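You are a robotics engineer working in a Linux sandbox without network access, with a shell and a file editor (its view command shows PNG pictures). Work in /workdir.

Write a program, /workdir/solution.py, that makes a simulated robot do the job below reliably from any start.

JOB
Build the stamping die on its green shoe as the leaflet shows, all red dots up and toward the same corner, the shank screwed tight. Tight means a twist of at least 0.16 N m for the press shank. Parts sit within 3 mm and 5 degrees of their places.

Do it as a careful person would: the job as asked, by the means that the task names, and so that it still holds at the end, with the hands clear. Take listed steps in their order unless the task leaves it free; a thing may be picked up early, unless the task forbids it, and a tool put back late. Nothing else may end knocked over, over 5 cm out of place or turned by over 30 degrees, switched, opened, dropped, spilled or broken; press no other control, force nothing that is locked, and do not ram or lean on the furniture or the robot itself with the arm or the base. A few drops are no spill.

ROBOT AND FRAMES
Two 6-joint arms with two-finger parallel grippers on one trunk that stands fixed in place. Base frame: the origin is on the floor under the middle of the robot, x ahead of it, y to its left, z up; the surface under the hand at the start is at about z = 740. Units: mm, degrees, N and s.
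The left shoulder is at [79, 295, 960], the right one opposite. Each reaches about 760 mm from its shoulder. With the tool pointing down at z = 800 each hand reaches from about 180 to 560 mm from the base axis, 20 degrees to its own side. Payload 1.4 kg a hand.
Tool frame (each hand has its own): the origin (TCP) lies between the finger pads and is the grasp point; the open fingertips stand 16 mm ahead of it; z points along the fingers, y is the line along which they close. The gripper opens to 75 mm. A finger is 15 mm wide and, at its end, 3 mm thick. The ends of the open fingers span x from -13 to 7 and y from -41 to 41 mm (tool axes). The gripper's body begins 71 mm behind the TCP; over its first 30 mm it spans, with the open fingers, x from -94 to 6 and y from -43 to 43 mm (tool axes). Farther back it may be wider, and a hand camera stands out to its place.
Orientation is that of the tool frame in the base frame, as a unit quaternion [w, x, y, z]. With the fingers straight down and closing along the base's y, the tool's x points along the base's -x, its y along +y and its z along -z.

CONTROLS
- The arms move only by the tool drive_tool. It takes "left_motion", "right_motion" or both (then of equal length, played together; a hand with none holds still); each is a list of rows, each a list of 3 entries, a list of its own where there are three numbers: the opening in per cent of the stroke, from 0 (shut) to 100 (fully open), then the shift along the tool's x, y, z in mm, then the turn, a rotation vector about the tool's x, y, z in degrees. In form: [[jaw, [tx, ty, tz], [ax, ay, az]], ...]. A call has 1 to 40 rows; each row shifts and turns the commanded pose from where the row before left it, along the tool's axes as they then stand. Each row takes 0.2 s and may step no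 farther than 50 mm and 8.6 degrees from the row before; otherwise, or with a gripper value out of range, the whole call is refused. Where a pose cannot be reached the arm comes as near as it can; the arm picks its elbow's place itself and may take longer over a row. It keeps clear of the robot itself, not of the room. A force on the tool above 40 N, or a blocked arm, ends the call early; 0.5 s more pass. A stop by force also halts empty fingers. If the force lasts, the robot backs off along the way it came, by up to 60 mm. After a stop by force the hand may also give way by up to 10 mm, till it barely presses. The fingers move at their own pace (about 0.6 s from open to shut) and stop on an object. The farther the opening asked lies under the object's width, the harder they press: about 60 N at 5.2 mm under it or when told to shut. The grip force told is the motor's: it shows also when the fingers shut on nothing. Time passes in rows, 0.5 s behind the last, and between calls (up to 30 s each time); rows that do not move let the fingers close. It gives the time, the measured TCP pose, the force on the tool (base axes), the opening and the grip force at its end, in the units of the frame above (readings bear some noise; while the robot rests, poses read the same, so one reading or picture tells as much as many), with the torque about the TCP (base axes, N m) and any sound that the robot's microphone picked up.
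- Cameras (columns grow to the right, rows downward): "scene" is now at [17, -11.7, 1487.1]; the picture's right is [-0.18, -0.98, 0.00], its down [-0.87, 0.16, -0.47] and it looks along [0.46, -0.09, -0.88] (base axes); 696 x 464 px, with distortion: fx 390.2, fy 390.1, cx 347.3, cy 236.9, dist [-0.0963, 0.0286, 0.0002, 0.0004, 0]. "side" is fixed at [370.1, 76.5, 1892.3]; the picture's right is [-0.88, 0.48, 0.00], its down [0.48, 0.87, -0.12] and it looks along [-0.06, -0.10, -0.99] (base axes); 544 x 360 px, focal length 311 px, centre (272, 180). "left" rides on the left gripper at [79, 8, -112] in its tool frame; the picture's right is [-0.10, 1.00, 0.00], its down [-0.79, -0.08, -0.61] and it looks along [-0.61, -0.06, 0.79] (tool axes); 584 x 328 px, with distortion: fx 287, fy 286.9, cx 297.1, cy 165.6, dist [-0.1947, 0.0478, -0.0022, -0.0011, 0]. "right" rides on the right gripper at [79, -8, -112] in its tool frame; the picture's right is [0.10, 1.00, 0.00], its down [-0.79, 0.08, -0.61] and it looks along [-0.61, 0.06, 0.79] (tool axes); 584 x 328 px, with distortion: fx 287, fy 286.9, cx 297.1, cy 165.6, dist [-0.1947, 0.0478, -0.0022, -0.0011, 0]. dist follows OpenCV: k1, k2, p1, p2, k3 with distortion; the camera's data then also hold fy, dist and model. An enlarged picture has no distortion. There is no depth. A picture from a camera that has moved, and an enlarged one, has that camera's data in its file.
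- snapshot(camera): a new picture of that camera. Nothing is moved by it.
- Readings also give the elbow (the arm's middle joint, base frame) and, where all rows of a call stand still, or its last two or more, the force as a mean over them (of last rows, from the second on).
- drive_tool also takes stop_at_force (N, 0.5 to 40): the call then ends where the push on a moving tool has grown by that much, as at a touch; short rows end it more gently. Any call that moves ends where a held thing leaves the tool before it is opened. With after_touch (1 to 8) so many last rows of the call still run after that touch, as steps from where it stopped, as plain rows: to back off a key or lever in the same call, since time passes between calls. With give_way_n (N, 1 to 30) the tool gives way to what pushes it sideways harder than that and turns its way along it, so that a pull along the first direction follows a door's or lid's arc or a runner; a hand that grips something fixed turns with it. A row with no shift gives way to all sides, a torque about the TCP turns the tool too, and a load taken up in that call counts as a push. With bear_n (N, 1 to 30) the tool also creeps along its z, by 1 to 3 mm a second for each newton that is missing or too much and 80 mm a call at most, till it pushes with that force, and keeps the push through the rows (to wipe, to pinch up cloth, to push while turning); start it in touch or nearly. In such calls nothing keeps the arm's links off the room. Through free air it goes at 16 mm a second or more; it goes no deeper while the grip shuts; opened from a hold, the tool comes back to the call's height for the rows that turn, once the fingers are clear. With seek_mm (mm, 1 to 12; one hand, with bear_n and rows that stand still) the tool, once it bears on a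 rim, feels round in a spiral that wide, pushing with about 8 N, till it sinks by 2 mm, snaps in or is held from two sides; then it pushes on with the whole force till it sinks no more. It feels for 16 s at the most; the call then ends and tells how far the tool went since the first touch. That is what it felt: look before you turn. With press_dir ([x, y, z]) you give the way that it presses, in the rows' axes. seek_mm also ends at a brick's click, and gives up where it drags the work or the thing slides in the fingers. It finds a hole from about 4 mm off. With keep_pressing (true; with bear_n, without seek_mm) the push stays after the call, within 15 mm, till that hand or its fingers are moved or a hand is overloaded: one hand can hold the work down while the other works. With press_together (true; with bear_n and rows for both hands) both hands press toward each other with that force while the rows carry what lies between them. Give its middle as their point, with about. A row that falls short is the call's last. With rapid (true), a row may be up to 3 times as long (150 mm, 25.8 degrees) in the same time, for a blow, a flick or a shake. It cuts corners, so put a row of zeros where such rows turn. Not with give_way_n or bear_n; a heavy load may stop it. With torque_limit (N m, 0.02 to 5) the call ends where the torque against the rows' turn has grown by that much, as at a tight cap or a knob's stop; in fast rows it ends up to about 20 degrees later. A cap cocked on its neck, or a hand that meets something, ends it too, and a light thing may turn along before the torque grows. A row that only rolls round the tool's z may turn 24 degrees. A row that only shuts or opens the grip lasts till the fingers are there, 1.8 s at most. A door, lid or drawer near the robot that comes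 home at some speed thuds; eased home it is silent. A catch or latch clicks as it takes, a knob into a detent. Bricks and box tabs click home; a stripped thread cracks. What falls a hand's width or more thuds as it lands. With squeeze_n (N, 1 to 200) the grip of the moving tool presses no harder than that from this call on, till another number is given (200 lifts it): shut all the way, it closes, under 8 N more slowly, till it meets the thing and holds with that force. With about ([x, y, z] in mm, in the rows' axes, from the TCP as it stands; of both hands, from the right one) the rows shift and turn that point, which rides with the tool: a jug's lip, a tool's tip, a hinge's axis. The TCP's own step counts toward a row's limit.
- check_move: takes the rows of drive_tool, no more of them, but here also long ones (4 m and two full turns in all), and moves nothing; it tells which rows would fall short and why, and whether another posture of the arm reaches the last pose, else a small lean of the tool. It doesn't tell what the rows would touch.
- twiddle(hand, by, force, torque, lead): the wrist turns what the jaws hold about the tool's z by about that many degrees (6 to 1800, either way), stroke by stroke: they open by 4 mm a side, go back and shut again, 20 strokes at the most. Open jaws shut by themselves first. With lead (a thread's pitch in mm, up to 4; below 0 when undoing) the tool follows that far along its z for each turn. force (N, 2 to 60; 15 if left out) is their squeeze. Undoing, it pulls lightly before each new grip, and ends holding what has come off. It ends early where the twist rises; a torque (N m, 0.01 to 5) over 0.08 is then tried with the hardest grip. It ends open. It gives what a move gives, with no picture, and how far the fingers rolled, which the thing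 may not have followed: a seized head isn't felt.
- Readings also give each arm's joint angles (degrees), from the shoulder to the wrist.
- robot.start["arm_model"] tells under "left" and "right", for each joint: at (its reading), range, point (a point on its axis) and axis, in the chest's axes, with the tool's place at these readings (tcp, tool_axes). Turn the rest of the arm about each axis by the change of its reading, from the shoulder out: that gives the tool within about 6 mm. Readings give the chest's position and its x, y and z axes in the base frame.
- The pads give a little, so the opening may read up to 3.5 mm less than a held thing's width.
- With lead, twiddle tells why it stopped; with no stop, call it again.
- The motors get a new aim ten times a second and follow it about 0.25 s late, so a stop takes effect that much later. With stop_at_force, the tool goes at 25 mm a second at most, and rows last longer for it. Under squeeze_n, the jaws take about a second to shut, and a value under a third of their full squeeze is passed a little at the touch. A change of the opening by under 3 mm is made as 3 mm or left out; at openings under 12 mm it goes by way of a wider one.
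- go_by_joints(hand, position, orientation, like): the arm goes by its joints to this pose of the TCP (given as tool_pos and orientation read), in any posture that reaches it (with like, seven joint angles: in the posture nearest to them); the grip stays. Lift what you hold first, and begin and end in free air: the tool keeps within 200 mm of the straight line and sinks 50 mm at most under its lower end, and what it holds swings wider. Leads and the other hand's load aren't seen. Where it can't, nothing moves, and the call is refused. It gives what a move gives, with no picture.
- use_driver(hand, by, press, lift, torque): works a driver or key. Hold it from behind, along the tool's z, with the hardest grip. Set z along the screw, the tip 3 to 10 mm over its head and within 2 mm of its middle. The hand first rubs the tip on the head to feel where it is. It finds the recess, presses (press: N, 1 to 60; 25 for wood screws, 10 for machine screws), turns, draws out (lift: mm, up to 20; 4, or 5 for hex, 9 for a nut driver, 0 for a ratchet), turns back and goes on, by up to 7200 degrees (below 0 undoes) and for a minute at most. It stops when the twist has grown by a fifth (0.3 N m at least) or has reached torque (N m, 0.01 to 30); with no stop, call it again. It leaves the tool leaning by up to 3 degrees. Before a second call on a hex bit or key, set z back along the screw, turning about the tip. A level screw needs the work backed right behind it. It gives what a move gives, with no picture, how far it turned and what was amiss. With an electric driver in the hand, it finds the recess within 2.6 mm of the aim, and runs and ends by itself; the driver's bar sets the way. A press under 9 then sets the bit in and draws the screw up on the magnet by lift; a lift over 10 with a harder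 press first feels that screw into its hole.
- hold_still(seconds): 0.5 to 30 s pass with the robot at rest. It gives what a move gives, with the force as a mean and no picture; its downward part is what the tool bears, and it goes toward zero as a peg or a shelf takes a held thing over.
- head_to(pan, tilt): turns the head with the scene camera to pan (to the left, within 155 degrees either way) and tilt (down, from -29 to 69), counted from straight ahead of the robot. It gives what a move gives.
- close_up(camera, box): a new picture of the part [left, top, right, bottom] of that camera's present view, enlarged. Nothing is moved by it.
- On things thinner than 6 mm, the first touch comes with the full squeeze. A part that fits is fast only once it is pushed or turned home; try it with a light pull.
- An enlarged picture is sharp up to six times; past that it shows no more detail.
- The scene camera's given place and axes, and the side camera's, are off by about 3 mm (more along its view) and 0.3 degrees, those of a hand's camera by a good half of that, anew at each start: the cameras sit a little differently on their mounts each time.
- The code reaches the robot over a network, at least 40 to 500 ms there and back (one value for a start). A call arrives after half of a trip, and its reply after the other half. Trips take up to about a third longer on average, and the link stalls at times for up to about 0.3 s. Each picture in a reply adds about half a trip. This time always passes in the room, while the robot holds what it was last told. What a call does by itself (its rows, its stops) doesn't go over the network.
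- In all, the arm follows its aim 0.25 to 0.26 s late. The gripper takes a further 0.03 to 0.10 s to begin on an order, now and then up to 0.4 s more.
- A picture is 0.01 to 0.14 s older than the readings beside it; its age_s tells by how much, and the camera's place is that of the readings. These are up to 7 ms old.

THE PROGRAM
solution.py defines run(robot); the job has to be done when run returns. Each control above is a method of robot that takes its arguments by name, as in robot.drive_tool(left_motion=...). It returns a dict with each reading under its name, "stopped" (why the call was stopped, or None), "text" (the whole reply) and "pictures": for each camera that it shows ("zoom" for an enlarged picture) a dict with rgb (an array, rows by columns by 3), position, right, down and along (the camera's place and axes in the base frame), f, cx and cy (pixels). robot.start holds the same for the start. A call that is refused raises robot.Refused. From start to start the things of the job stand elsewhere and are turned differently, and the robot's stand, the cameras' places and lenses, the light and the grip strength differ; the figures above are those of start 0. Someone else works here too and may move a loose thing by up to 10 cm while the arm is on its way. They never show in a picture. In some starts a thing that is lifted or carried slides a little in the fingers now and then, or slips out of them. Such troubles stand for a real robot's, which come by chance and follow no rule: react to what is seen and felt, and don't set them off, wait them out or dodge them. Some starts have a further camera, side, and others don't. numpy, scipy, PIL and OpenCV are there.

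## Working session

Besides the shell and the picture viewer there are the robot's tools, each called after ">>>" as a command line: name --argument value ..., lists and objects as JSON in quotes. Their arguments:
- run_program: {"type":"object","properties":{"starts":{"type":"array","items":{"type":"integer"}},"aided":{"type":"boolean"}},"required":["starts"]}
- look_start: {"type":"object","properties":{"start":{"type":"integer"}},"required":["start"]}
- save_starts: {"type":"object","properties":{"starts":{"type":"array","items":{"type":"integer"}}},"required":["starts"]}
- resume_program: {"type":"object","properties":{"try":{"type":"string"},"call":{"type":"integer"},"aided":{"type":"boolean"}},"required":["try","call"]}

Start 0 reads:
t: 0.0
left_tool_pos: [328.4, 219.4, 962.8]
left_orientation: [0.0, 0.002, 1.0, 0.001]
left_wrist_force: [0.1, 0.4, 0.3]
left_wrist_torque: [0.0, -0.01, 0.03]
left_finger_gap: 74.9
left_gripper_force: 0.0
left_joint angles: [14.5, 11.1, 0.0, 96.3, 72.6, 90.0, 14.3]
left_elbow: [129.0, 282.0, 1219.2]
right_tool_pos: [277.6, -437.8, 987.7]
right_orientation: [0.001, 0.002, 1.0, -0.005]
right_wrist_force: [0.0, 0.5, -0.8]
right_wrist_torque: [-0.02, 0.01, 0.0]
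right_finger_gap: 74.9
right_gripper_force: 0.1
right_joint angles: [-27.5, 4.8, 0.0, 97.9, 77.0, 90.4, -27.3]
right_elbow: [96.9, -318.9, 1223.1]
chest position: [0.0, 0.3, 960.0]
chest axes: [[1.0, -0.0004, 0.0], [0.0004, 1.0, 0.0], [0.0, 0.0, 1.0]]
head pan, tilt: [-10.5, 62.2]
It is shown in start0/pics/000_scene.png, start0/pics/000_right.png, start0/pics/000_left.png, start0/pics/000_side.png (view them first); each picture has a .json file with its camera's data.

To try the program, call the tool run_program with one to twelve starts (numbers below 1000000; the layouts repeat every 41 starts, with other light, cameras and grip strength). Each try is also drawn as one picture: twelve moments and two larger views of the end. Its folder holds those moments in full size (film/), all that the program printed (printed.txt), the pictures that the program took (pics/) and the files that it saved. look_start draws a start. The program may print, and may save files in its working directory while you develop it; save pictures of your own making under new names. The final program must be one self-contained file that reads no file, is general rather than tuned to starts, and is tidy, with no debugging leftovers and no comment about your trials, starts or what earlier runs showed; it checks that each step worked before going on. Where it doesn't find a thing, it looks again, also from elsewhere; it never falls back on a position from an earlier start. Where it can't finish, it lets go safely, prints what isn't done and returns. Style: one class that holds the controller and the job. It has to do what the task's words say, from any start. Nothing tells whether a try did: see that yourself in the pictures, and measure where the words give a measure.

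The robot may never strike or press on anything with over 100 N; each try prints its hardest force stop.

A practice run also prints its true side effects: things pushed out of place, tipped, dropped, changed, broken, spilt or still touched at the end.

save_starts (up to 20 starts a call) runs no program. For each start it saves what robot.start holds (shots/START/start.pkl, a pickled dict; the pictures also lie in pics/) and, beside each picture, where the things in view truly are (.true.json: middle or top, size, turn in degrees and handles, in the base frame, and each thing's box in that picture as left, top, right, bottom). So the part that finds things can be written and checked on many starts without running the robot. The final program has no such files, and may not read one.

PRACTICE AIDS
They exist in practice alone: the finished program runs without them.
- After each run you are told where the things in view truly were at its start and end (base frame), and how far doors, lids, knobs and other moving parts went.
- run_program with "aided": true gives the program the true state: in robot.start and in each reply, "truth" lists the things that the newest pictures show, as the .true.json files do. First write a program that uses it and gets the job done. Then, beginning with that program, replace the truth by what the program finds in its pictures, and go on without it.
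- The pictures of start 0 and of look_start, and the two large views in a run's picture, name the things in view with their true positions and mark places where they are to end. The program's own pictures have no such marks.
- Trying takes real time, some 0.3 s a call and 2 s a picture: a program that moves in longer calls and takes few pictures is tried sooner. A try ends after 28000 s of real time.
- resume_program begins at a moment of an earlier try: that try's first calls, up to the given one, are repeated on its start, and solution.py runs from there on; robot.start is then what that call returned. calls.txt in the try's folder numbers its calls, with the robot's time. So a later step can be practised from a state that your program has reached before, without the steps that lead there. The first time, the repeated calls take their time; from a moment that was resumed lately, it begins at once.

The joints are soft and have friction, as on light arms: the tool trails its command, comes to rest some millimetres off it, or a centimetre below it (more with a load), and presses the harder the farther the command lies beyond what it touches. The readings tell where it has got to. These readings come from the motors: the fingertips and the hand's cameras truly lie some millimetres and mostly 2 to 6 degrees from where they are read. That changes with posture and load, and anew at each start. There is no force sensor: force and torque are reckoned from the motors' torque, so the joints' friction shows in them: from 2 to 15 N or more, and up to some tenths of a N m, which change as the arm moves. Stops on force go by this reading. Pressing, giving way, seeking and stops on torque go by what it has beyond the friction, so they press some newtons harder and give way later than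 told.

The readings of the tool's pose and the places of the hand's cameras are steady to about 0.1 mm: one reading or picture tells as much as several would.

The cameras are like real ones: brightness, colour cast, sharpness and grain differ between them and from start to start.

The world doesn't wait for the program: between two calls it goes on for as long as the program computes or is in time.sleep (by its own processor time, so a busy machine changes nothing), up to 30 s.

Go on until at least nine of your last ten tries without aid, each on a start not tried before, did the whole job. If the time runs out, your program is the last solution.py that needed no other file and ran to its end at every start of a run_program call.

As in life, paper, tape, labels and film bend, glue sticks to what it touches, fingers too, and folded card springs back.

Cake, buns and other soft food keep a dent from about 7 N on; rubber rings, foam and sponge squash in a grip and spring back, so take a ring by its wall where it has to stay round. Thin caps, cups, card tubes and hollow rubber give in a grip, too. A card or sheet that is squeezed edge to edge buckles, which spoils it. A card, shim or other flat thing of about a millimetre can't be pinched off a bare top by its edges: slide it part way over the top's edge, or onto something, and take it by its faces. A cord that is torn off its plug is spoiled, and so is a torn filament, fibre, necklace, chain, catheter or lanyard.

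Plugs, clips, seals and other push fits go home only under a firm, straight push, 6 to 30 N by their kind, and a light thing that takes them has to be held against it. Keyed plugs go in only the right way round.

```bash
cd /workdir; ls -laR . | head -60; cat start0/pics/*.json | head -150; nproc; python3 -c "import cv2, scipy, numpy; print(cv2.__version__, scipy.__version__, numpy.__version__)"
```

```text
.:
total 16
drwxr-xr-x  4 agent agent 4096 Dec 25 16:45 .
drwxr-xr-x 22 root  root  4096 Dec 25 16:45 ..
drwxr-xr-x  2 agent agent 4096 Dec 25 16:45 pics
drwxr-xr-x  3 agent agent 4096 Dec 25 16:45 start0

./pics:
total 8
drwxr-xr-x 2 agent agent 4096 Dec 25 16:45 .
drwxr-xr-x 4 agent agent 4096 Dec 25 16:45 ..

./start0:
total 12
drwxr-xr-x 3 agent agent 4096 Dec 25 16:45 .
drwxr-xr-x 4 agent agent 4096 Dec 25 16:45 ..
drwxr-xr-x 2 agent agent 4096 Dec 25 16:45 pics

./start0/pics:
total 1212
drwxr-xr-x 2 agent agent   4096 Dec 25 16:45 .
drwxr-xr-x 3 agent agent   4096 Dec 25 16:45 ..
-rw-r--r-- 1 agent agent    276 Jan  1  1970 000_left.json
-rw-r--r-- 1 agent agent 256556 Jan  1  1970 000_left.png
-rw-r--r-- 1 agent agent    278 Jan  1  1970 000_right.json
-rw-r--r-- 1 agent agent 255098 Jan  1  1970 000_right.png
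-rw-r--r-- 1 agent agent    274 Jan  1  1970 000_scene.json
-rw-r--r-- 1 agent agent 422203 Jan  1  1970 000_scene.png
-rw-r--r-- 1 agent agent    194 Jan  1  1970 000_side.json
-rw-r--r-- 1 agent agent 272087 Jan  1  1970 000_side.png
{"position": [249.6, 226.9, 1074.4], "right": [0.1016, 0.9948, 0.0008], "down": [0.787, -0.0809, 0.6117], "along": [0.6086, -0.0615, -0.7911], "f": 287.0, "cx": 297.1, "cy": 165.6, "fy": 286.9, "dist": [-0.1947, 0.0478, -0.0022, -0.0011, 0], "model": "radial", "age_s": 0.052}{"position": [198.5, -444.4, 1100.2], "right": [-0.0937, 0.9955, -0.0099], "down": [0.7859, 0.0801, 0.6132], "along": [0.6113, 0.0497, -0.7899], "f": 287.0, "cx": 297.1, "cy": 165.6, "fy": 286.9, "dist": [-0.1947, 0.0478, -0.0022, -0.0011, 0], "model": "radial", "age_s": 0.042}{"position": [17.0, -11.7, 1487.1], "right": [-0.1826, -0.9832, 0.0], "down": [-0.8696, 0.1615, -0.4665], "along": [0.4587, -0.0852, -0.8845], "f": 390.2, "cx": 347.3, "cy": 236.9, "fy": 390.1, "dist": [-0.0963, 0.0286, 0.0002, 0.0004, 0], "model": "radial", "age_s": 0.031}{"position": [370.1, 76.5, 1892.3], "right": [-0.8755, 0.4833, 0.0], "down": [0.4799, 0.8693, -0.1184], "along": [-0.0572, -0.1037, -0.993], "f": 310.7, "cx": 272.0, "cy": 180.0, "age_s": 0.097}2
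4.12.0 1.16.1 2.3.5
```

View /workdir/start0/pics/000_scene.png

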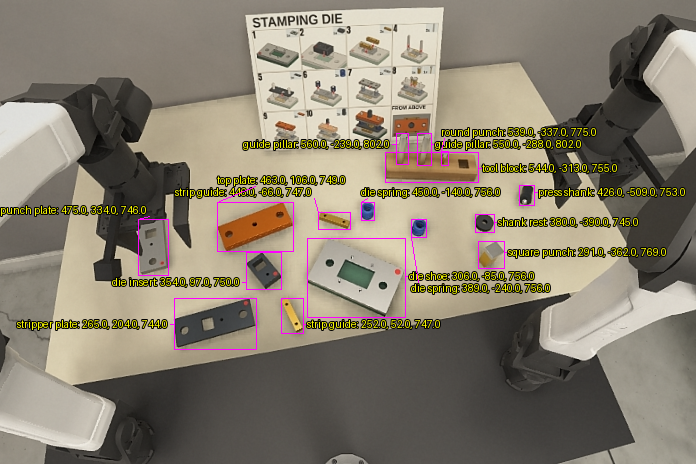

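View /workdir/start0/pics/000_right.png

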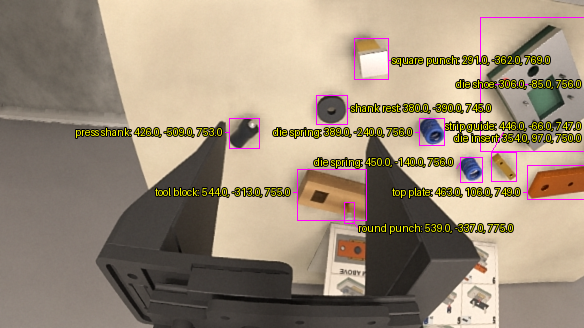

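View /workdir/start0/pics/000_left.png

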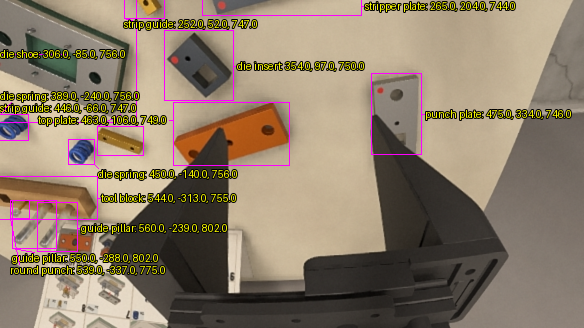

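View /workdir/start0/pics/000_side.png

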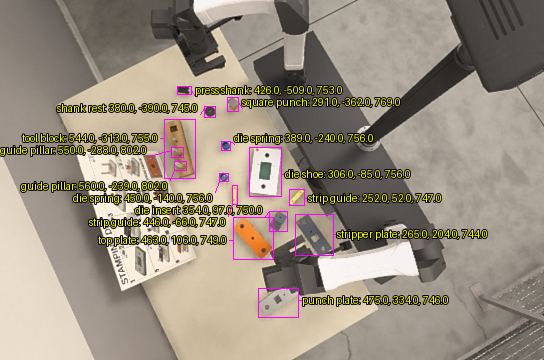

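```bash
cd /workdir; cat > solution.py <<'EOF'
import numpy as np, pickle
from PIL import Image
def run(robot):
    s = robot.start
    print({k:(v if k!='pictures' else list(v)) for k,v in s.items()})
    print(dir(robot))
    r = robot.close_up(camera="scene", box=[240,0,450,170])
    print(r['text'])
    for b in ([245,20,345,115],[345,20,445,115],[245,75,345,165],[345,75,445,165],[300,230,410,320],[380,125,490,200],[460,175,550,275],[130,190,300,355]):
        r = robot.close_up(camera="scene", box=b)
        print(r['pictures']['zoom']['rgb'].shape, {k:v for k,v in r['pictures']['zoom'].items() if k!='rgb'})
EOF
```

```text
(no output)
```

>>> run_program --starts '[0]' --aided true

```text
start 0: the program ran to its end; ended at 1 s after 9 calls; force stops 0; side effects: none; picture: runs/001_start0/film.png
truly, at the start (base frame, mm): die shoe middle [306.0, -85.0, 756.0], turned 54.0 degrees; die insert middle [354.0, 97.0, 750.0], turned 30.0 degrees; guide pillar middle [560.0, -239.0, 802.0], turned -103.0 degrees; strip guide middle [252.0, 52.0, 747.0], turned 18.0 degrees; die spring middle [450.0, -140.0, 756.0], turned 105.0 degrees; guide pillar middle [550.0, -288.0, 802.0], turned -103.0 degrees; strip guide middle [446.0, -66.0, 747.0], turned 59.0 degrees; die spring middle [389.0, -240.0, 756.0], turned 155.0 degrees; stripper plate middle [265.0, 204.0, 744.0], turned 96.0 degrees; punch plate middle [475.0, 334.0, 746.0], turned 6.0 degrees; round punch middle [539.0, -337.0, 775.0], turned -103.0 degrees; square punch middle [291.0, -362.0, 769.0], turned -162.0 degrees; top plate middle [463.0, 106.0, 749.0], turned -76.0 degrees; press shank middle [426.0, -509.0, 753.0], turned -123.0 degrees; shank rest middle [380.0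, -390.0, 745.0], turned -90.0 degrees; tool block middle [544.0, -313.0, 755.0], turned -103.0 degrees
truly, at the end (base frame, mm): die shoe middle [306.0, -85.0, 756.0], turned 54.0 degrees; die insert middle [354.0, 97.0, 750.0], turned 30.0 degrees; guide pillar middle [560.0, -239.0, 802.0], turned -103.0 degrees; strip guide middle [252.0, 52.0, 747.0], turned 18.0 degrees; die spring middle [450.0, -140.0, 756.0], turned 105.0 degrees; guide pillar middle [550.0, -288.0, 802.0], turned -103.0 degrees; strip guide middle [446.0, -66.0, 747.0], turned 59.0 degrees; die spring middle [389.0, -240.0, 756.0], turned 155.0 degrees; stripper plate middle [265.0, 204.0, 744.0], turned 96.0 degrees; punch plate middle [475.0, 334.0, 746.0], turned 6.0 degrees; round punch middle [539.0, -337.0, 775.0], turned -103.0 degrees; square punch middle [291.0, -362.0, 769.0], turned -162.0 degrees; top plate middle [463.0, 106.0, 749.0], turned -76.0 degrees; press shank middle [426.0, -509.0, 753.0], turned -123.0 degrees; shank rest middle [380.0, -390.0, 745.0], turned -90.0 degrees; tool block middle [544.0, -313.0, 755.0], turned -103.0 degrees
}
['Refused', '__class__', '__delattr__', '__dict__', '__dir__', '__doc__', '__eq__', '__firstlineno__', '__format__', '__ge__', '__getattr__', '__getattribute__', '__getstate__', '__gt__', '__hash__', '__init__', '__init_subclass__', '__le__', '__lt__', '__module__', '__ne__', '__new__', '__reduce__', '__reduce_ex__', '__repr__', '__setattr__', '__sizeof__', '__static_attributes__', '__str__', '__subclasshook__', '__weakref__', '_answer', '_n', 'start']
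2.56 times; it has an f, cx and cy of its own
(460, 696, 3) {'position': array([  17. ,  -11.7, 1487.1]), 'right': array([-0.1822, -0.9833,  0.    ]), 'down': array([-0.8697,  0.1612, -0.4665]), 'along': array([ 0.4587, -0.085 , -0.8845]), 'f': 1763.9, 'cx': 592.9, 'cy': 1016.3, 'age_s': 0.025}
(460, 696, 3) {'position': array([  17. ,  -11.7, 1487.1]), 'right': array([-0.1822, -0.9833,  0.    ]), 'down': array([-0.8697,  0.1612, -0.4665]), 'along': array([ 0.4587, -0.085 , -0.8845]), 'f': 1768.7, 'cx': 124.3, 'cy': 1017.8, 'age_s': 0.042}
(460, 696, 3) {'position': array([  17. ,  -11.7, 1487.1]), 'right': array([-0.1822, -0.9833,  0.    ]), 'down': array([-0.8697,  0.1612, -0.4665]), 'along': array([ 0.4587, -0.085 , -0.8845]), 'f': 1916.7, 'cx': 611.0, 'cy': 814.1, 'age_s': 0.029}
(460, 696, 3) {'position': array([  17. ,  -11.7, 1487.1]), 'right': array([-0.1822, -0.9833,  0.    ]), 'down': array([-0.8697,  0.1612, -0.4665]), 'along': array([ 0.4587, -0.085 , -0.8845]), 'f': 1920.5, 'cx': 107.8, 'cy': 814.7, 'age_s': 0.026}
(460, 696, 3) {'position': array([  17. ,  -11.7, 1487.1]), 'right': array([-0.1822, -0.9833,  0.    ]), 'down': array([-0.8697,  0.1612, -0.4665]), 'along': array([ 0.4587, -0.085 , -0.8845]), 'f': 1979.6, 'cx': 308.4, 'cy': 35.1, 'age_s': 0.046}
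(460, 696, 3) {'position': array([  17. ,  -11.7, 1487.1]), 'right': array([-0.1822, -0.9833,  0.    ]), 'down': array([-0.8697,  0.1612, -0.4665]), 'along': array([ 0.4587, -0.085 , -0.8845]), 'f': 2321.1, 'cx': -182.6, 'cy': 679.3, 'age_s': 0.033}
(460, 696, 3) {'position': array([  17. ,  -11.7, 1487.1]), 'right': array([-0.1822, -0.9833,  0.    ]), 'down': array([-0.8697,  0.1612, -0.4665]), 'along': array([ 0.4587, -0.085 , -0.8845]), 'f': 1745.3, 'cx': -372.0, 'cy': 284.8, 'age_s': 0.054}
(460, 696, 3) {'position': array([  17. ,  -11.7, 1487.1]), 'right': array([-0.1822, -0.9833,  0.    ]), 'down': array([-0.8697,  0.1612, -0.4665]), 'along': array([ 0.4587, -0.085 , -0.8845]), 'f': 1049.3, 'cx': 715.0, 'cy': 130.0, 'age_s': 0.031}
```

>>> save_starts --starts '[0,1,2,3,4,5,6,7,8,9,10,11,12,13,14,15,16,17,18,19]'

```text
shots/0: start.pkl, pics/000_scene.true.json, pics/000_right.true.json, pics/000_left.true.json, pics/000_side.true.json
shots/1: start.pkl, pics/000_scene.true.json, pics/000_right.true.json, pics/000_left.true.json, pics/000_side.true.json
shots/2: start.pkl, pics/000_scene.true.json, pics/000_right.true.json, pics/000_left.true.json, pics/000_side.true.json
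shots/3: start.pkl, pics/000_scene.true.json, pics/000_right.true.json, pics/000_left.true.json, pics/000_side.true.json
shots/4: start.pkl, pics/000_scene.true.json, pics/000_right.true.json, pics/000_left.true.json, pics/000_side.true.json
shots/5: start.pkl, pics/000_scene.true.json, pics/000_right.true.json, pics/000_left.true.json, pics/000_side.true.json
shots/6: start.pkl, pics/000_scene.true.json, pics/000_right.true.json, pics/000_left.true.json, pics/000_side.true.json
shots/7: start.pkl, pics/000_scene.true.json, pics/000_right.true.json, pics/000_left.true.json, pics/000_side.true.json
shots/8: start.pkl, pics/000_scene.true.json, pics/000_right.true.json, pics/000_left.true.json, pics/000_side.true.json
shots/9: start.pkl, pics/000_scene.true.json, pics/000_right.true.json, pics/000_left.true.json, pics/000_side.true.json
shots/10: start.pkl, pics/000_scene.true.json, pics/000_right.true.json, pics/000_left.true.json, pics/000_side.true.json
shots/11: start.pkl, pics/000_scene.true.json, pics/000_right.true.json, pics/000_left.true.json, pics/000_side.true.json
shots/12: start.pkl, pics/000_scene.true.json, pics/000_right.true.json, pics/000_left.true.json, pics/000_side.true.json
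shots/13: start.pkl, pics/000_scene.true.json, pics/000_right.true.json, pics/000_left.true.json, pics/000_side.true.json
shots/14: start.pkl, pics/000_scene.true.json, pics/000_right.true.json, pics/000_left.true.json, pics/000_side.true.json
shots/15: start.pkl, pics/000_scene.true.json, pics/000_right.true.json, pics/000_left.true.json, pics/000_side.true.json
shots/16: start.pkl, pics/000_scene.true.json, pics/000_right.true.json, pics/000_left.true.json, pics/000_side.true.json
shots/17: start.pkl, pics/000_scene.true.json, pics/000_right.true.json, pics/000_left.true.json, pics/000_side.true.json
shots/18: start.pkl, pics/000_scene.true.json, pics/000_right.true.json, pics/000_left.true.json, pics/000_side.true.json
shots/19: start.pkl, pics/000_scene.true.json, pics/000_right.true.json, pics/000_left.true.json, pics/000_side.true.json
```

```bash
cd /workdir; ls -R runs/001_start0; cat runs/001_start0/printed.txt | head -c 9000; cat shots/0/pics/000_scene.true.json
```

```text
runs/001_start0:
calls.txt
film
film.png
pics
printed.txt
solution.py

runs/001_start0/film:
00_0s.png
01_0s.png
02_0s.png
03_0s.png
04_0s.png
05_0s.png
06_1s.png
07_1s.png
08_1s.png
09_1s.png
10_1s.png
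11_1s.png

runs/001_start0/pics:
000_left.json
000_left.png
000_right.json
000_right.png
000_scene.json
000_scene.png
000_side.json
000_side.png
001_zoom.json
001_zoom.png
002_zoom.json
002_zoom.png
003_zoom.json
003_zoom.png
004_zoom.json
004_zoom.png
005_zoom.json
005_zoom.png
006_zoom.json
006_zoom.png
007_zoom.json
007_zoom.png
008_zoom.json
008_zoom.png
009_zoom.json
009_zoom.png
{'stopped': None, 'text': 't: 0.0\nleft_tool_pos: [328.4, 219.4, 962.8]\nleft_orientation: [0.0, 0.002, 1.0, 0.001]\nleft_wrist_force: [0.1, 0.4, 0.3]\nleft_wrist_torque: [0.0, -0.01, 0.03]\nleft_finger_gap: 74.9\nleft_gripper_force: 0.0\nleft_joint angles: [14.5, 11.1, 0.0, 96.3, 72.6, 90.0, 14.3]\nleft_elbow: [129.0, 282.0, 1219.2]\nright_tool_pos: [277.6, -437.8, 987.7]\nright_orientation: [0.001, 0.002, 1.0, -0.005]\nright_wrist_force: [0.0, 0.5, -0.8]\nright_wrist_torque: [-0.02, 0.01, 0.0]\nright_finger_gap: 74.9\nright_gripper_force: 0.1\nright_joint angles: [-27.5, 4.8, 0.0, 97.9, 77.0, 90.4, -27.3]\nright_elbow: [96.9, -318.9, 1223.1]\nchest position: [0.0, 0.3, 960.0]\nchest axes: [[1.0, -0.0004, 0.0], [0.0004, 1.0, 0.0], [0.0, 0.0, 1.0]]\nhead pan, tilt: [-10.5, 62.2]', 't': 0.0, 'left_tool_pos': [328.4, 219.4, 962.8], 'left_orientation': [0.0, 0.002, 1.0, 0.001], 'left_wrist_force': [0.1, 0.4, 0.3], 'left_wrist_torque': [0.0, -0.01, 0.03], 'left_finger_gap': 74.9, 'left_gripper_force': 0.0, 'left_joint angles': [14.5, 11.1, 0.0, 96.3, 72.6, 90.0, 14.3], 'left_elbow': [129.0, 282.0, 1219.2], 'right_tool_pos': [277.6, -437.8, 987.7], 'right_orientation': [0.001, 0.002, 1.0, -0.005], 'right_wrist_force': [0.0, 0.5, -0.8], 'right_wrist_torque': [-0.02, 0.01, 0.0], 'right_finger_gap': 74.9, 'right_gripper_force': 0.1, 'right_joint angles': [-27.5, 4.8, 0.0, 97.9, 77.0, 90.4, -27.3],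 'right_elbow': [96.9, -318.9, 1223.1], 'chest position': [0.0, 0.3, 960.0], 'chest axes': [[1.0, -0.0004, 0.0], [0.0004, 1.0, 0.0], [0.0, 0.0, 1.0]], 'head pan, tilt': [-10.5, 62.2], 'truth': [{'name': 'die shoe', 'centre': [306.0, -85.0, 756.0], 'size': [170.0, 100.0, 33.0], 'yaw': 54.0, 'tilt': 0, 'foot_top_z': [740.0, 773.0]}, {'name': 'die insert', 'centre': [354.0, 97.0, 750.0], 'size': [64.0, 40.0, 20.0], 'yaw': 30.0, 'tilt': 0, 'foot_top_z': [740.0, 760.0]}, {'name': 'guide pillar', 'centre': [560.0, -239.0, 802.0], 'size': [16.0, 16.0, 112.0], 'yaw': -103.0, 'tilt': 0, 'foot_top_z': [746.0, 858.0]}, {'name': 'strip guide', 'centre': [252.0, 52.0, 747.0], 'size': [68.0, 14.0, 14.0], 'yaw': 18.0, 'tilt': 0, 'foot_top_z': [740.0, 754.0]}, {'name': 'die spring', 'centre': [450.0, -140.0, 756.0], 'size': [29.0, 28.0, 32.0], 'yaw': 105.0, 'tilt': 0, 'foot_top_z': [740.0, 772.0]}, {'name': 'guide pillar', 'centre': [550.0, -288.0, 802.0], 'size': [16.0, 16.0, 112.0], 'yaw': -103.0, 'tilt': 0, 'foot_top_z': [746.0, 858.0]}, {'name': 'strip guide', 'centre': [446.0, -66.0, 747.0], 'size': [68.0, 14.0, 14.0], 'yaw': 59.0, 'tilt': 0, 'foot_top_z': [740.0, 754.0]}, {'name': 'die spring', 'centre': [389.0, -240.0, 756.0], 'size': [29.0, 28.0, 32.0], 'yaw': 155.0, 'tilt': 0, 'foot_top_z': [740.0, 772.0]}, {'name': 'stripper plate', 'centre': [265.0, 204.0, 744.0], 'size': [152.0, 56.0, 8.0], 'yaw': 96.0, 'tilt': 0, 'foot_top_z': [740.0, 748.0]}, {'name': 'punch plate', 'centre': [475.0, 334.0, 746.0], 'size': [152.0, 56.0, 12.0], 'yaw': 6.0, 'tilt': 0, 'foot_top_z': [740.0, 752.0]}, {'name': 'round punch', 'centre': [539.0, -337.0, 775.0], 'size': [13.0, 13.0, 59.0], 'yaw': -103.0, 'tilt': 0, 'foot_top_z': [746.0, 805.0]}, {'name': 'square punch', 'centre': [291.0, -362.0, 769.0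], 'size': [27.0, 30.0, 59.0], 'yaw': -162.0, 'tilt': 0, 'foot_top_z': [740.0, 799.0]}, {'name': 'top plate', 'centre': [463.0, 106.0, 749.0], 'size': [152.0, 56.0, 18.0], 'yaw': -76.0, 'tilt': 0, 'foot_top_z': [740.0, 758.0]}, {'name': 'press shank', 'centre': [426.0, -509.0, 753.0], 'size': [28.0, 28.0, 47.0], 'yaw': -123.0, 'tilt': 92, 'foot_top_z': [733.0, 774.0]}, {'name': 'shank rest', 'centre': [380.0, -390.0, 745.0], 'size': [40.0, 38.0, 10.0], 'yaw': -90.0, 'tilt': 0, 'foot_top_z': [740.0, 750.0]}, {'name': 'tool block', 'centre': [544.0, -313.0, 755.0], 'size': [210.0, 56.0, 30.0], 'yaw': -103.0, 'tilt': 0, 'foot_top_z': [740.0, 770.0]}], 'pictures': ['scene', 'right', 'left', 'side'], 'arm_model': {'left': {'at': [14.54, 11.14, 0.0, 96.25, 72.65, 90.05, 14.34], 'range': [[-148.0, 173.0], [-88.0, 118.0], [0.0, 0.0], [2.0, 175.0], [-88.0, 88.0], [2.0, 178.0], [-118.0, 118.0]], 'point': [[60.0, 300.0, -40.9], [79.4, 295.0, 0.0], [79.4, 295.0, 0.0], [128.7, 282.1, 259.0], [372.4, 219.0, 243.0], [410.6, 209.1, 169.0], [372.3, 219.0, 133.7]], 'axis': [[0.0, 0.0, -1.0], [0.251, 0.968, 0.0], [0.0, 0.0, 0.0], [0.251, 0.968, 0.0], [0.251, 0.968, 0.0], [0.968, -0.251, -0.0008], [0.0006, -0.001, 1.0]], 'slides': [False, False, False, False, False, False, False], 'tcp': [328.3, 219.3, 2.8], 'tool_axes': [[-1.0, 0.0035, 0.0006], [0.0035, 1.0, 0.001], [-0.0006, 0.001, -1.0]]}, 'right': {'at': [-27.51, 4.77, 0.0, 97.86, 77.0, 90.44, -27.33], 'range': [[-148.0, 173.0], [-88.0, 118.0], [0.0, 0.0], [2.0, 175.0], [-88.0, 88.0], [2.0, 178.0], [-118.0, 118.0]], 'point': [[60.0, -300.0, -40.9], [77.8, -309.2, 0.0], [77.8, -309.2, 0.0], [97.2, -319.4, 263.1], [320.9, -435.8, 268.1], [356.3, -454.3, 194.3], [321.4, -436.4, 158.8]], 'axis': [[0.0, 0.0, 1.0], [0.4619, 0.887, 0.0], [0.0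, 0.0, 0.0], [0.4619, 0.887, 0.0], [0.4619, 0.887, 0.0], [-0.8869, 0.4618, -0.0064], [0.0021, -0.0098, -1.0]], 'slides': [False, False, False, False, False, False, False], 'tcp': [277.7, -437.6, 27.7], 'tool_axes': [[-1.0, 0.0032, -0.0022], [0.0032, 0.9999, -0.0098], [0.0021, -0.0098, -1.0]]}}}
['Refused', '__class__', '__delattr__', '__dict__', '__dir__', '__doc__', '__eq__', '__firstlineno__', '__format__', '__ge__', '__getattr__', '__getattribute__', '__getstate__', '__gt__', '__hash__', '__init__', '__init_subclass__', '__le__', '__lt__', '__module__', '__ne__', '__new__', '__reduce__', '__reduce_ex__', '__repr__', '__setattr__', '__sizeof__', '__static_attributes__', '__str__', '__subclasshook__', '__weakref__', '_answer', '_n', 'start']
2.56 times; it has an f, cx and cy of its own
(460, 696, 3) {'position': array([  17. ,  -11.7, 1487.1]), 'right': array([-0.1822, -0.9833,  0.    ]), 'down': array([-0.8697,  0.1612, -0.4665]), 'along': array([ 0.4587, -0.085 , -0.8845]), 'f': 1763.9, 'cx': 592.9, 'cy': 1016.3, 'age_s': 0.025}
(460, 696, 3) {'position': array([  17. ,  -11.7, 1487.1]), 'right': array([-0.1822, -0.9833,  0.    ]), 'down': array([-0.8697,  0.1612, -0.4665]), 'along': array([ 0.4587, -0.085 , -0.8845]), 'f': 1768.7, 'cx': 124.3, 'cy': 1017.8, 'age_s': 0.042}
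(460, 696, 3) {'position': array([  17. ,  -11.7, 1487.1]), 'right': array([-0.1822, -0.9833,  0.    ]), 'down': array([-0.8697,  0.1612, -0.4665]), 'along': array([ 0.4587, -0.085 , -0.8845]), 'f': 1916.7, 'cx': 611.0, 'cy': 814.1, 'age_s': 0.029}
(460, 696, 3) {'position': array([  17. ,  -11.7, 1487.1]), 'right': array([-0.1822, -0.9833,  0.    ]), 'down': array([-0.8697,  0.1612, -0.4665]), 'along': array([ 0.4587, -0.085 , -0.8845]), 'f': 1920.5, 'cx': 107.8, 'cy': 814.7, 'age_s': 0.026}
(460, 696, 3) {'position': array([  17. ,  -11.7, 1487.1]), 'right': array([-0.1822, -0.9833,  0.    ]), 'down': array([-0.8697,  0.1612, -0.4665]), 'along': array([ 0.4587, -0.085 , -0.8845]), 'f': 1979.6, 'cx': 308.4, 'cy': 35.1, 'age_s': 0.046}
(460, 696, 3) {'position': array([  17. ,  -11.7, 1487.1]), 'right': array([-0.1822, -0.9833,  0.    ]), 'down': array([-0.8697,  0.1612, -0.4665]), 'along': array([ 0.4587, -0.085 , -0.8845]), 'f': 2321.1, 'cx': -182.6, 'cy': 679.3, 'age_s': 0.033}
(460, 696, 3) {'position': array([  17. ,  -11.7, 1487.1]), 'right': array([-0.1822, -0.9833,  0.    ]), 'down': array([-0.8697,  0.1612, -0.4665]), 'along': array([ 0.4587, -0.085 , -0.8845]), 'f': 1745.3, 'cx': -372.0, 'cy': 284.8, 'age_s': 0.054}
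(460, 696, 3) {'position': array([  17. ,  -11.7, 1487.1]), 'right': array([-0.1822, -0.9833,  0.    ]), 'down': array([-0.8697,  0.1612, -0.4665]), 'along': array([ 0.4587, -0.085 , -0.8845]), 'f': 1049.3, 'cx': 715.0, 'cy': 130.0, 'age_s': 0.031}
{"time_s": 0.0, "things": [{"name": "die shoe", "centre": [306.0, -85.0, 756.0], "size": [170.0, 100.0, 33.0], "yaw": 54.0, "tilt": 0, "foot_top_z": [740.0, 773.0], "box": [307, 238, 405, 317]}, {"name": "die insert", "centre": [354.0, 97.0, 750.0], "size": [64.0, 40.0, 20.0], "yaw": 30.0, "tilt": 0, "foot_top_z": [740.0, 760.0], "box": [246, 252, 281, 289]}, {"name": "guide pillar", "centre": [560.0, -239.0, 802.0], "size": [16.0, 16.0, 112.0], "yaw": -103.0, "tilt": 0, "foot_top_z": [746.0, 858.0], "box": [396, 133, 408, 164]}, {"name": "strip guide", "centre": [252.0, 52.0, 747.0], "size": [68.0, 14.0, 14.0], "yaw": 18.0, "tilt": 0, "foot_top_z": [740.0, 754.0], "box": [281, 298, 303, 333]}, {"name": "die spring", "centre": [450.0, -140.0, 756.0], "size": [29.0, 28.0, 32.0], "yaw": 105.0, "tilt": 0, "foot_top_z": [740.0, 772.0], "box": [361, 202, 374, 220]}, {"name": "guide pillar", "centre": [550.0, -288.0, 802.0], "size": [16.0, 16.0, 112.0], "yaw": -103.0, "tilt": 0, "foot_top_z": [746.0, 858.0], "box": [417, 133, 431, 165]}, {"name": "strip guide", "centre": [446.0, -66.0, 747.0], "size": [68.0, 14.0, 14.0], "yaw": 59.0, "tilt": 0, "foot_top_z": [740.0, 754.0], "box": [318, 212, 350, 229]}, {"name": "die spring", "centre": [389.0, -240.0, 756.0], "size": [29.0, 28.0, 32.0], "yaw": 155.0, "tilt": 0, "foot_top_z": [740.0, 772.0], "box": [411, 219, 426, 237]}, {"name": "stripper plate", "centre": [265.0, 204.0, 744.0], "size": [152.0, 56.0, 8.0], "yaw": 96.0, "tilt": 0, "foot_top_z": [740.0, 748.0], "box": [174, 298, 256,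 349]}, {"name": "punch plate", "centre": [475.0, 334.0, 746.0], "size": [152.0, 56.0, 12.0], "yaw": 6.0, "tilt": 0, "foot_top_z": [740.0, 752.0], "box": [138, 219, 168, 275]}, {"name": "round punch", "centre": [539.0, -337.0, 775.0], "size": [13.0, 13.0, 59.0], "yaw": -103.0, "tilt": 0, "foot_top_z": [746.0, 805.0], "box": [441, 151, 448, 165]}, {"name": "square punch", "centre": [291.0, -362.0, 769.0], "size": [27.0, 30.0, 59.0], "yaw": -162.0, "tilt": 0, "foot_top_z": [740.0, 799.0], "box": [478, 241, 504, 268]}, {"name": "top plate", "centre": [463.0, 106.0, 749.0], "size": [152.0, 56.0, 18.0], "yaw": -76.0, "tilt": 0, "foot_top_z": [740.0, 758.0], "box": [217, 202, 293, 251]}, {"name": "press shank", "centre": [426.0, -509.0, 753.0], "size": [28.0, 28.0, 47.0], "yaw": -123.0, "tilt": 92, "foot_top_z": [733.0, 774.0], "box": [519, 185, 534, 205]}, {"name": "shank rest", "centre": [380.0, -390.0, 745.0], "size": [40.0, 38.0, 10.0], "yaw": -90.0, "tilt": 0, "foot_top_z": [740.0, 750.0], "box": [475, 214, 494, 232]}, {"name": "tool block", "centre": [544.0, -313.0, 755.0], "size": [210.0, 56.0, 30.0], "yaw": -103.0, "tilt": 0, "foot_top_z": [740.0, 770.0], "box": [385, 152, 478, 182]}]}
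```

View /workdir/runs/001_start0/film.png

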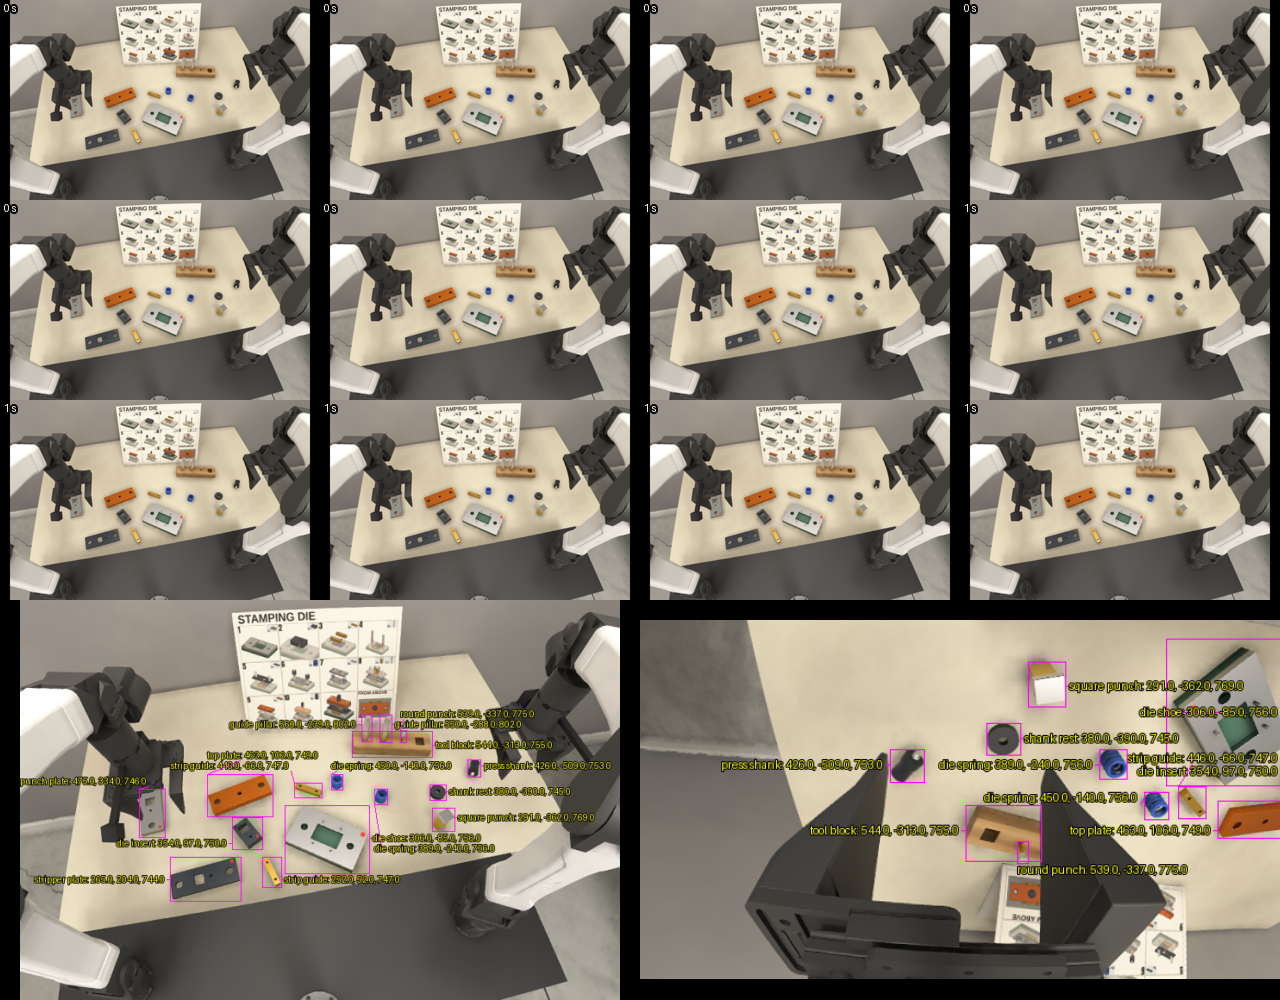

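View /workdir/runs/001_start0/pics/002_zoom.png

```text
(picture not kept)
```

View /workdir/runs/001_start0/pics/003_zoom.png

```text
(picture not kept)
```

View /workdir/runs/001_start0/pics/004_zoom.png

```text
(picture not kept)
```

View /workdir/runs/001_start0/pics/005_zoom.png

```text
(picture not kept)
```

View /workdir/runs/001_start0/pics/006_zoom.png

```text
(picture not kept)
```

View /workdir/runs/001_start0/pics/007_zoom.png

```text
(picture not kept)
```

View /workdir/runs/001_start0/pics/008_zoom.png

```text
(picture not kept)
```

View /workdir/runs/001_start0/pics/009_zoom.png

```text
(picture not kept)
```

```bash
cd /workdir; cat > tools_list.py <<'EOF'
import json,glob,pickle,sys
for s in range(20):
    d={}
    for f in sorted(glob.glob(f'shots/{s}/pics/*.true.json')):
        for t in json.load(open(f))['things']:
            d[(t['name'],tuple(t['centre']))]=t
    st=pickle.load(open(f'shots/{s}/start.pkl','rb'))
    print('==',s,list(st['pictures']),st['left_tool_pos'],st['right_tool_pos'],st['head pan, tilt'],st['chest position'],len(d))
    print('   '+'; '.join(f"{t['name'].split()[0][:3]}{t['name'].split()[1][:3]} {int(t['centre'][0])},{int(t['centre'][1])},{int(t['centre'][2])} y{int(t['yaw'])}"+(f" T{t['tilt']}" if t['tilt'] else '') for k,t in sorted(d.items())))
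EOF
python3 tools_list.py
```

```text
== 0 ['scene', 'right', 'left', 'side'] [328.4, 219.4, 962.8] [277.6, -437.8, 987.7] [-10.5, 62.2] [0.0, 0.3, 960.0] 16
   dieins 354,97,750 y30; diesho 306,-85,756 y54; diespr 389,-240,756 y155; diespr 450,-140,756 y105; guipil 550,-288,802 y-103; guipil 560,-239,802 y-103; presha 426,-509,753 y-123 T92; punpla 475,334,746 y6; roupun 539,-337,775 y-103; shares 380,-390,745 y-90; squpun 291,-362,769 y-162; strgui 252,52,747 y18; strgui 446,-66,747 y59; strpla 265,204,744 y96; tooblo 544,-313,755 y-103; toppla 463,106,749 y-76
== 1 ['scene', 'right', 'left', 'side'] [255.3, 99.3, 1007.7] [250.5, -472.9, 1007.2] [2.5, 62.3] [0.1, -0.2, 960.1] 16
   dieins 394,-161,750 y-121; diesho 535,-143,756 y57; diespr 642,-388,756 y25; diespr 756,-361,756 y132; guipil 510,-347,802 y-82; guipil 517,-397,802 y-82; presha 611,-327,753 y-119 T92; punpla 494,261,746 y120; roupun 524,-446,775 y-82; shares 430,-440,745 y-90; squpun 338,-319,769 y8; strgui 311,-261,747 y-179; strgui 470,69,747 y121; strpla 385,16,744 y-92; tooblo 520,-421,755 y-82; toppla 573,52,749 y69
== 2 ['scene', 'right', 'left', 'side'] [272.1, 31.5, 962.8] [189.6, -524.3, 963.2] [-12.1, 65.5] [0.0, -0.3, 959.9] 16
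   dieins 455,19,750 y57; diesho 283,-262,756 y-3; diespr 272,-590,756 y138; diespr 419,-252,756 y98; guipil 405,-393,802 y-88; guipil 407,-443,802 y-88; presha 577,-455,753 y38 T92; punpla 348,217,746 y-79; roupun 410,-493,775 y-88; shares 330,-540,745 y-90; squpun 541,-627,769 y-87; strgui 456,-170,747 y-47; strgui 488,-255,747 y-153; strpla 226,124,744 y-86; tooblo 409,-468,755 y-88; toppla 305,-92,749 y29
== 3 ['scene', 'right', 'left', 'side'] [270.3, 44.0, 962.8] [295.7, -261.4, 962.6] [-14.3, 63.2] [0.0, 0.1, 960.1] 16Traceback (most recent call last):
  File "/workdir/tools_list.py", line 9, in <module>
    print('   '+'; '.join(f"{t['name'].split()[0][:3]}{t['name'].split()[1][:3]} {int(t['centre'][0])},{int(t['centre'][1])},{int(t['centre'][2])} y{int(t['yaw'])}"+(f" T{t['tilt']}" if t['tilt'] else '') for k,t in sorted(d.items())))
                ~~~~~~~~~^^^^^^^^^^^^^^^^^^^^^^^^^^^^^^^^^^^^^^^^^^^^^^^^^^^^^^^^^^^^^^^^^^^^^^^^^^^^^^^^^^^^^^^^^^^^^^^^^^^^^^^^^^^^^^^^^^^^^^^^^^^^^^^^^^^^^^^^^^^^^^^^^^^^^^^^^^^^^^^^^^^^^^^^^^^^^^^^^^^^^^^^^^^^^^^^^^^^^^^^^^^^^^^^^
  File "/workdir/tools_list.py", line 9, in <genexpr>
    print('   '+'; '.join(f"{t['name'].split()[0][:3]}{t['name'].split()[1][:3]} {int(t['centre'][0])},{int(t['centre'][1])},{int(t['centre'][2])} y{int(t['yaw'])}"+(f" T{t['tilt']}" if t['tilt'] else '') for k,t in sorted(d.items())))
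                                                       ~~~~~~~~~~~~~~~~~^^^
IndexError: list index out of range
```

```bash
cd /workdir; mkdir -p v; python3 -c "
import pickle,numpy as np
from PIL import Image
for k,rng in enumerate([range(1,7),range(7,13)]):
    ims=[pickle.load(open(f'shots/{s}/start.pkl','rb'))['pictures']['scene']['rgb'] for s in rng]
    Image.fromarray(np.vstack([np.hstack(ims[i:i+2]) for i in (0,2,4)])).save(f'v/m{k}.png')
"
```

```text
(no output)
```

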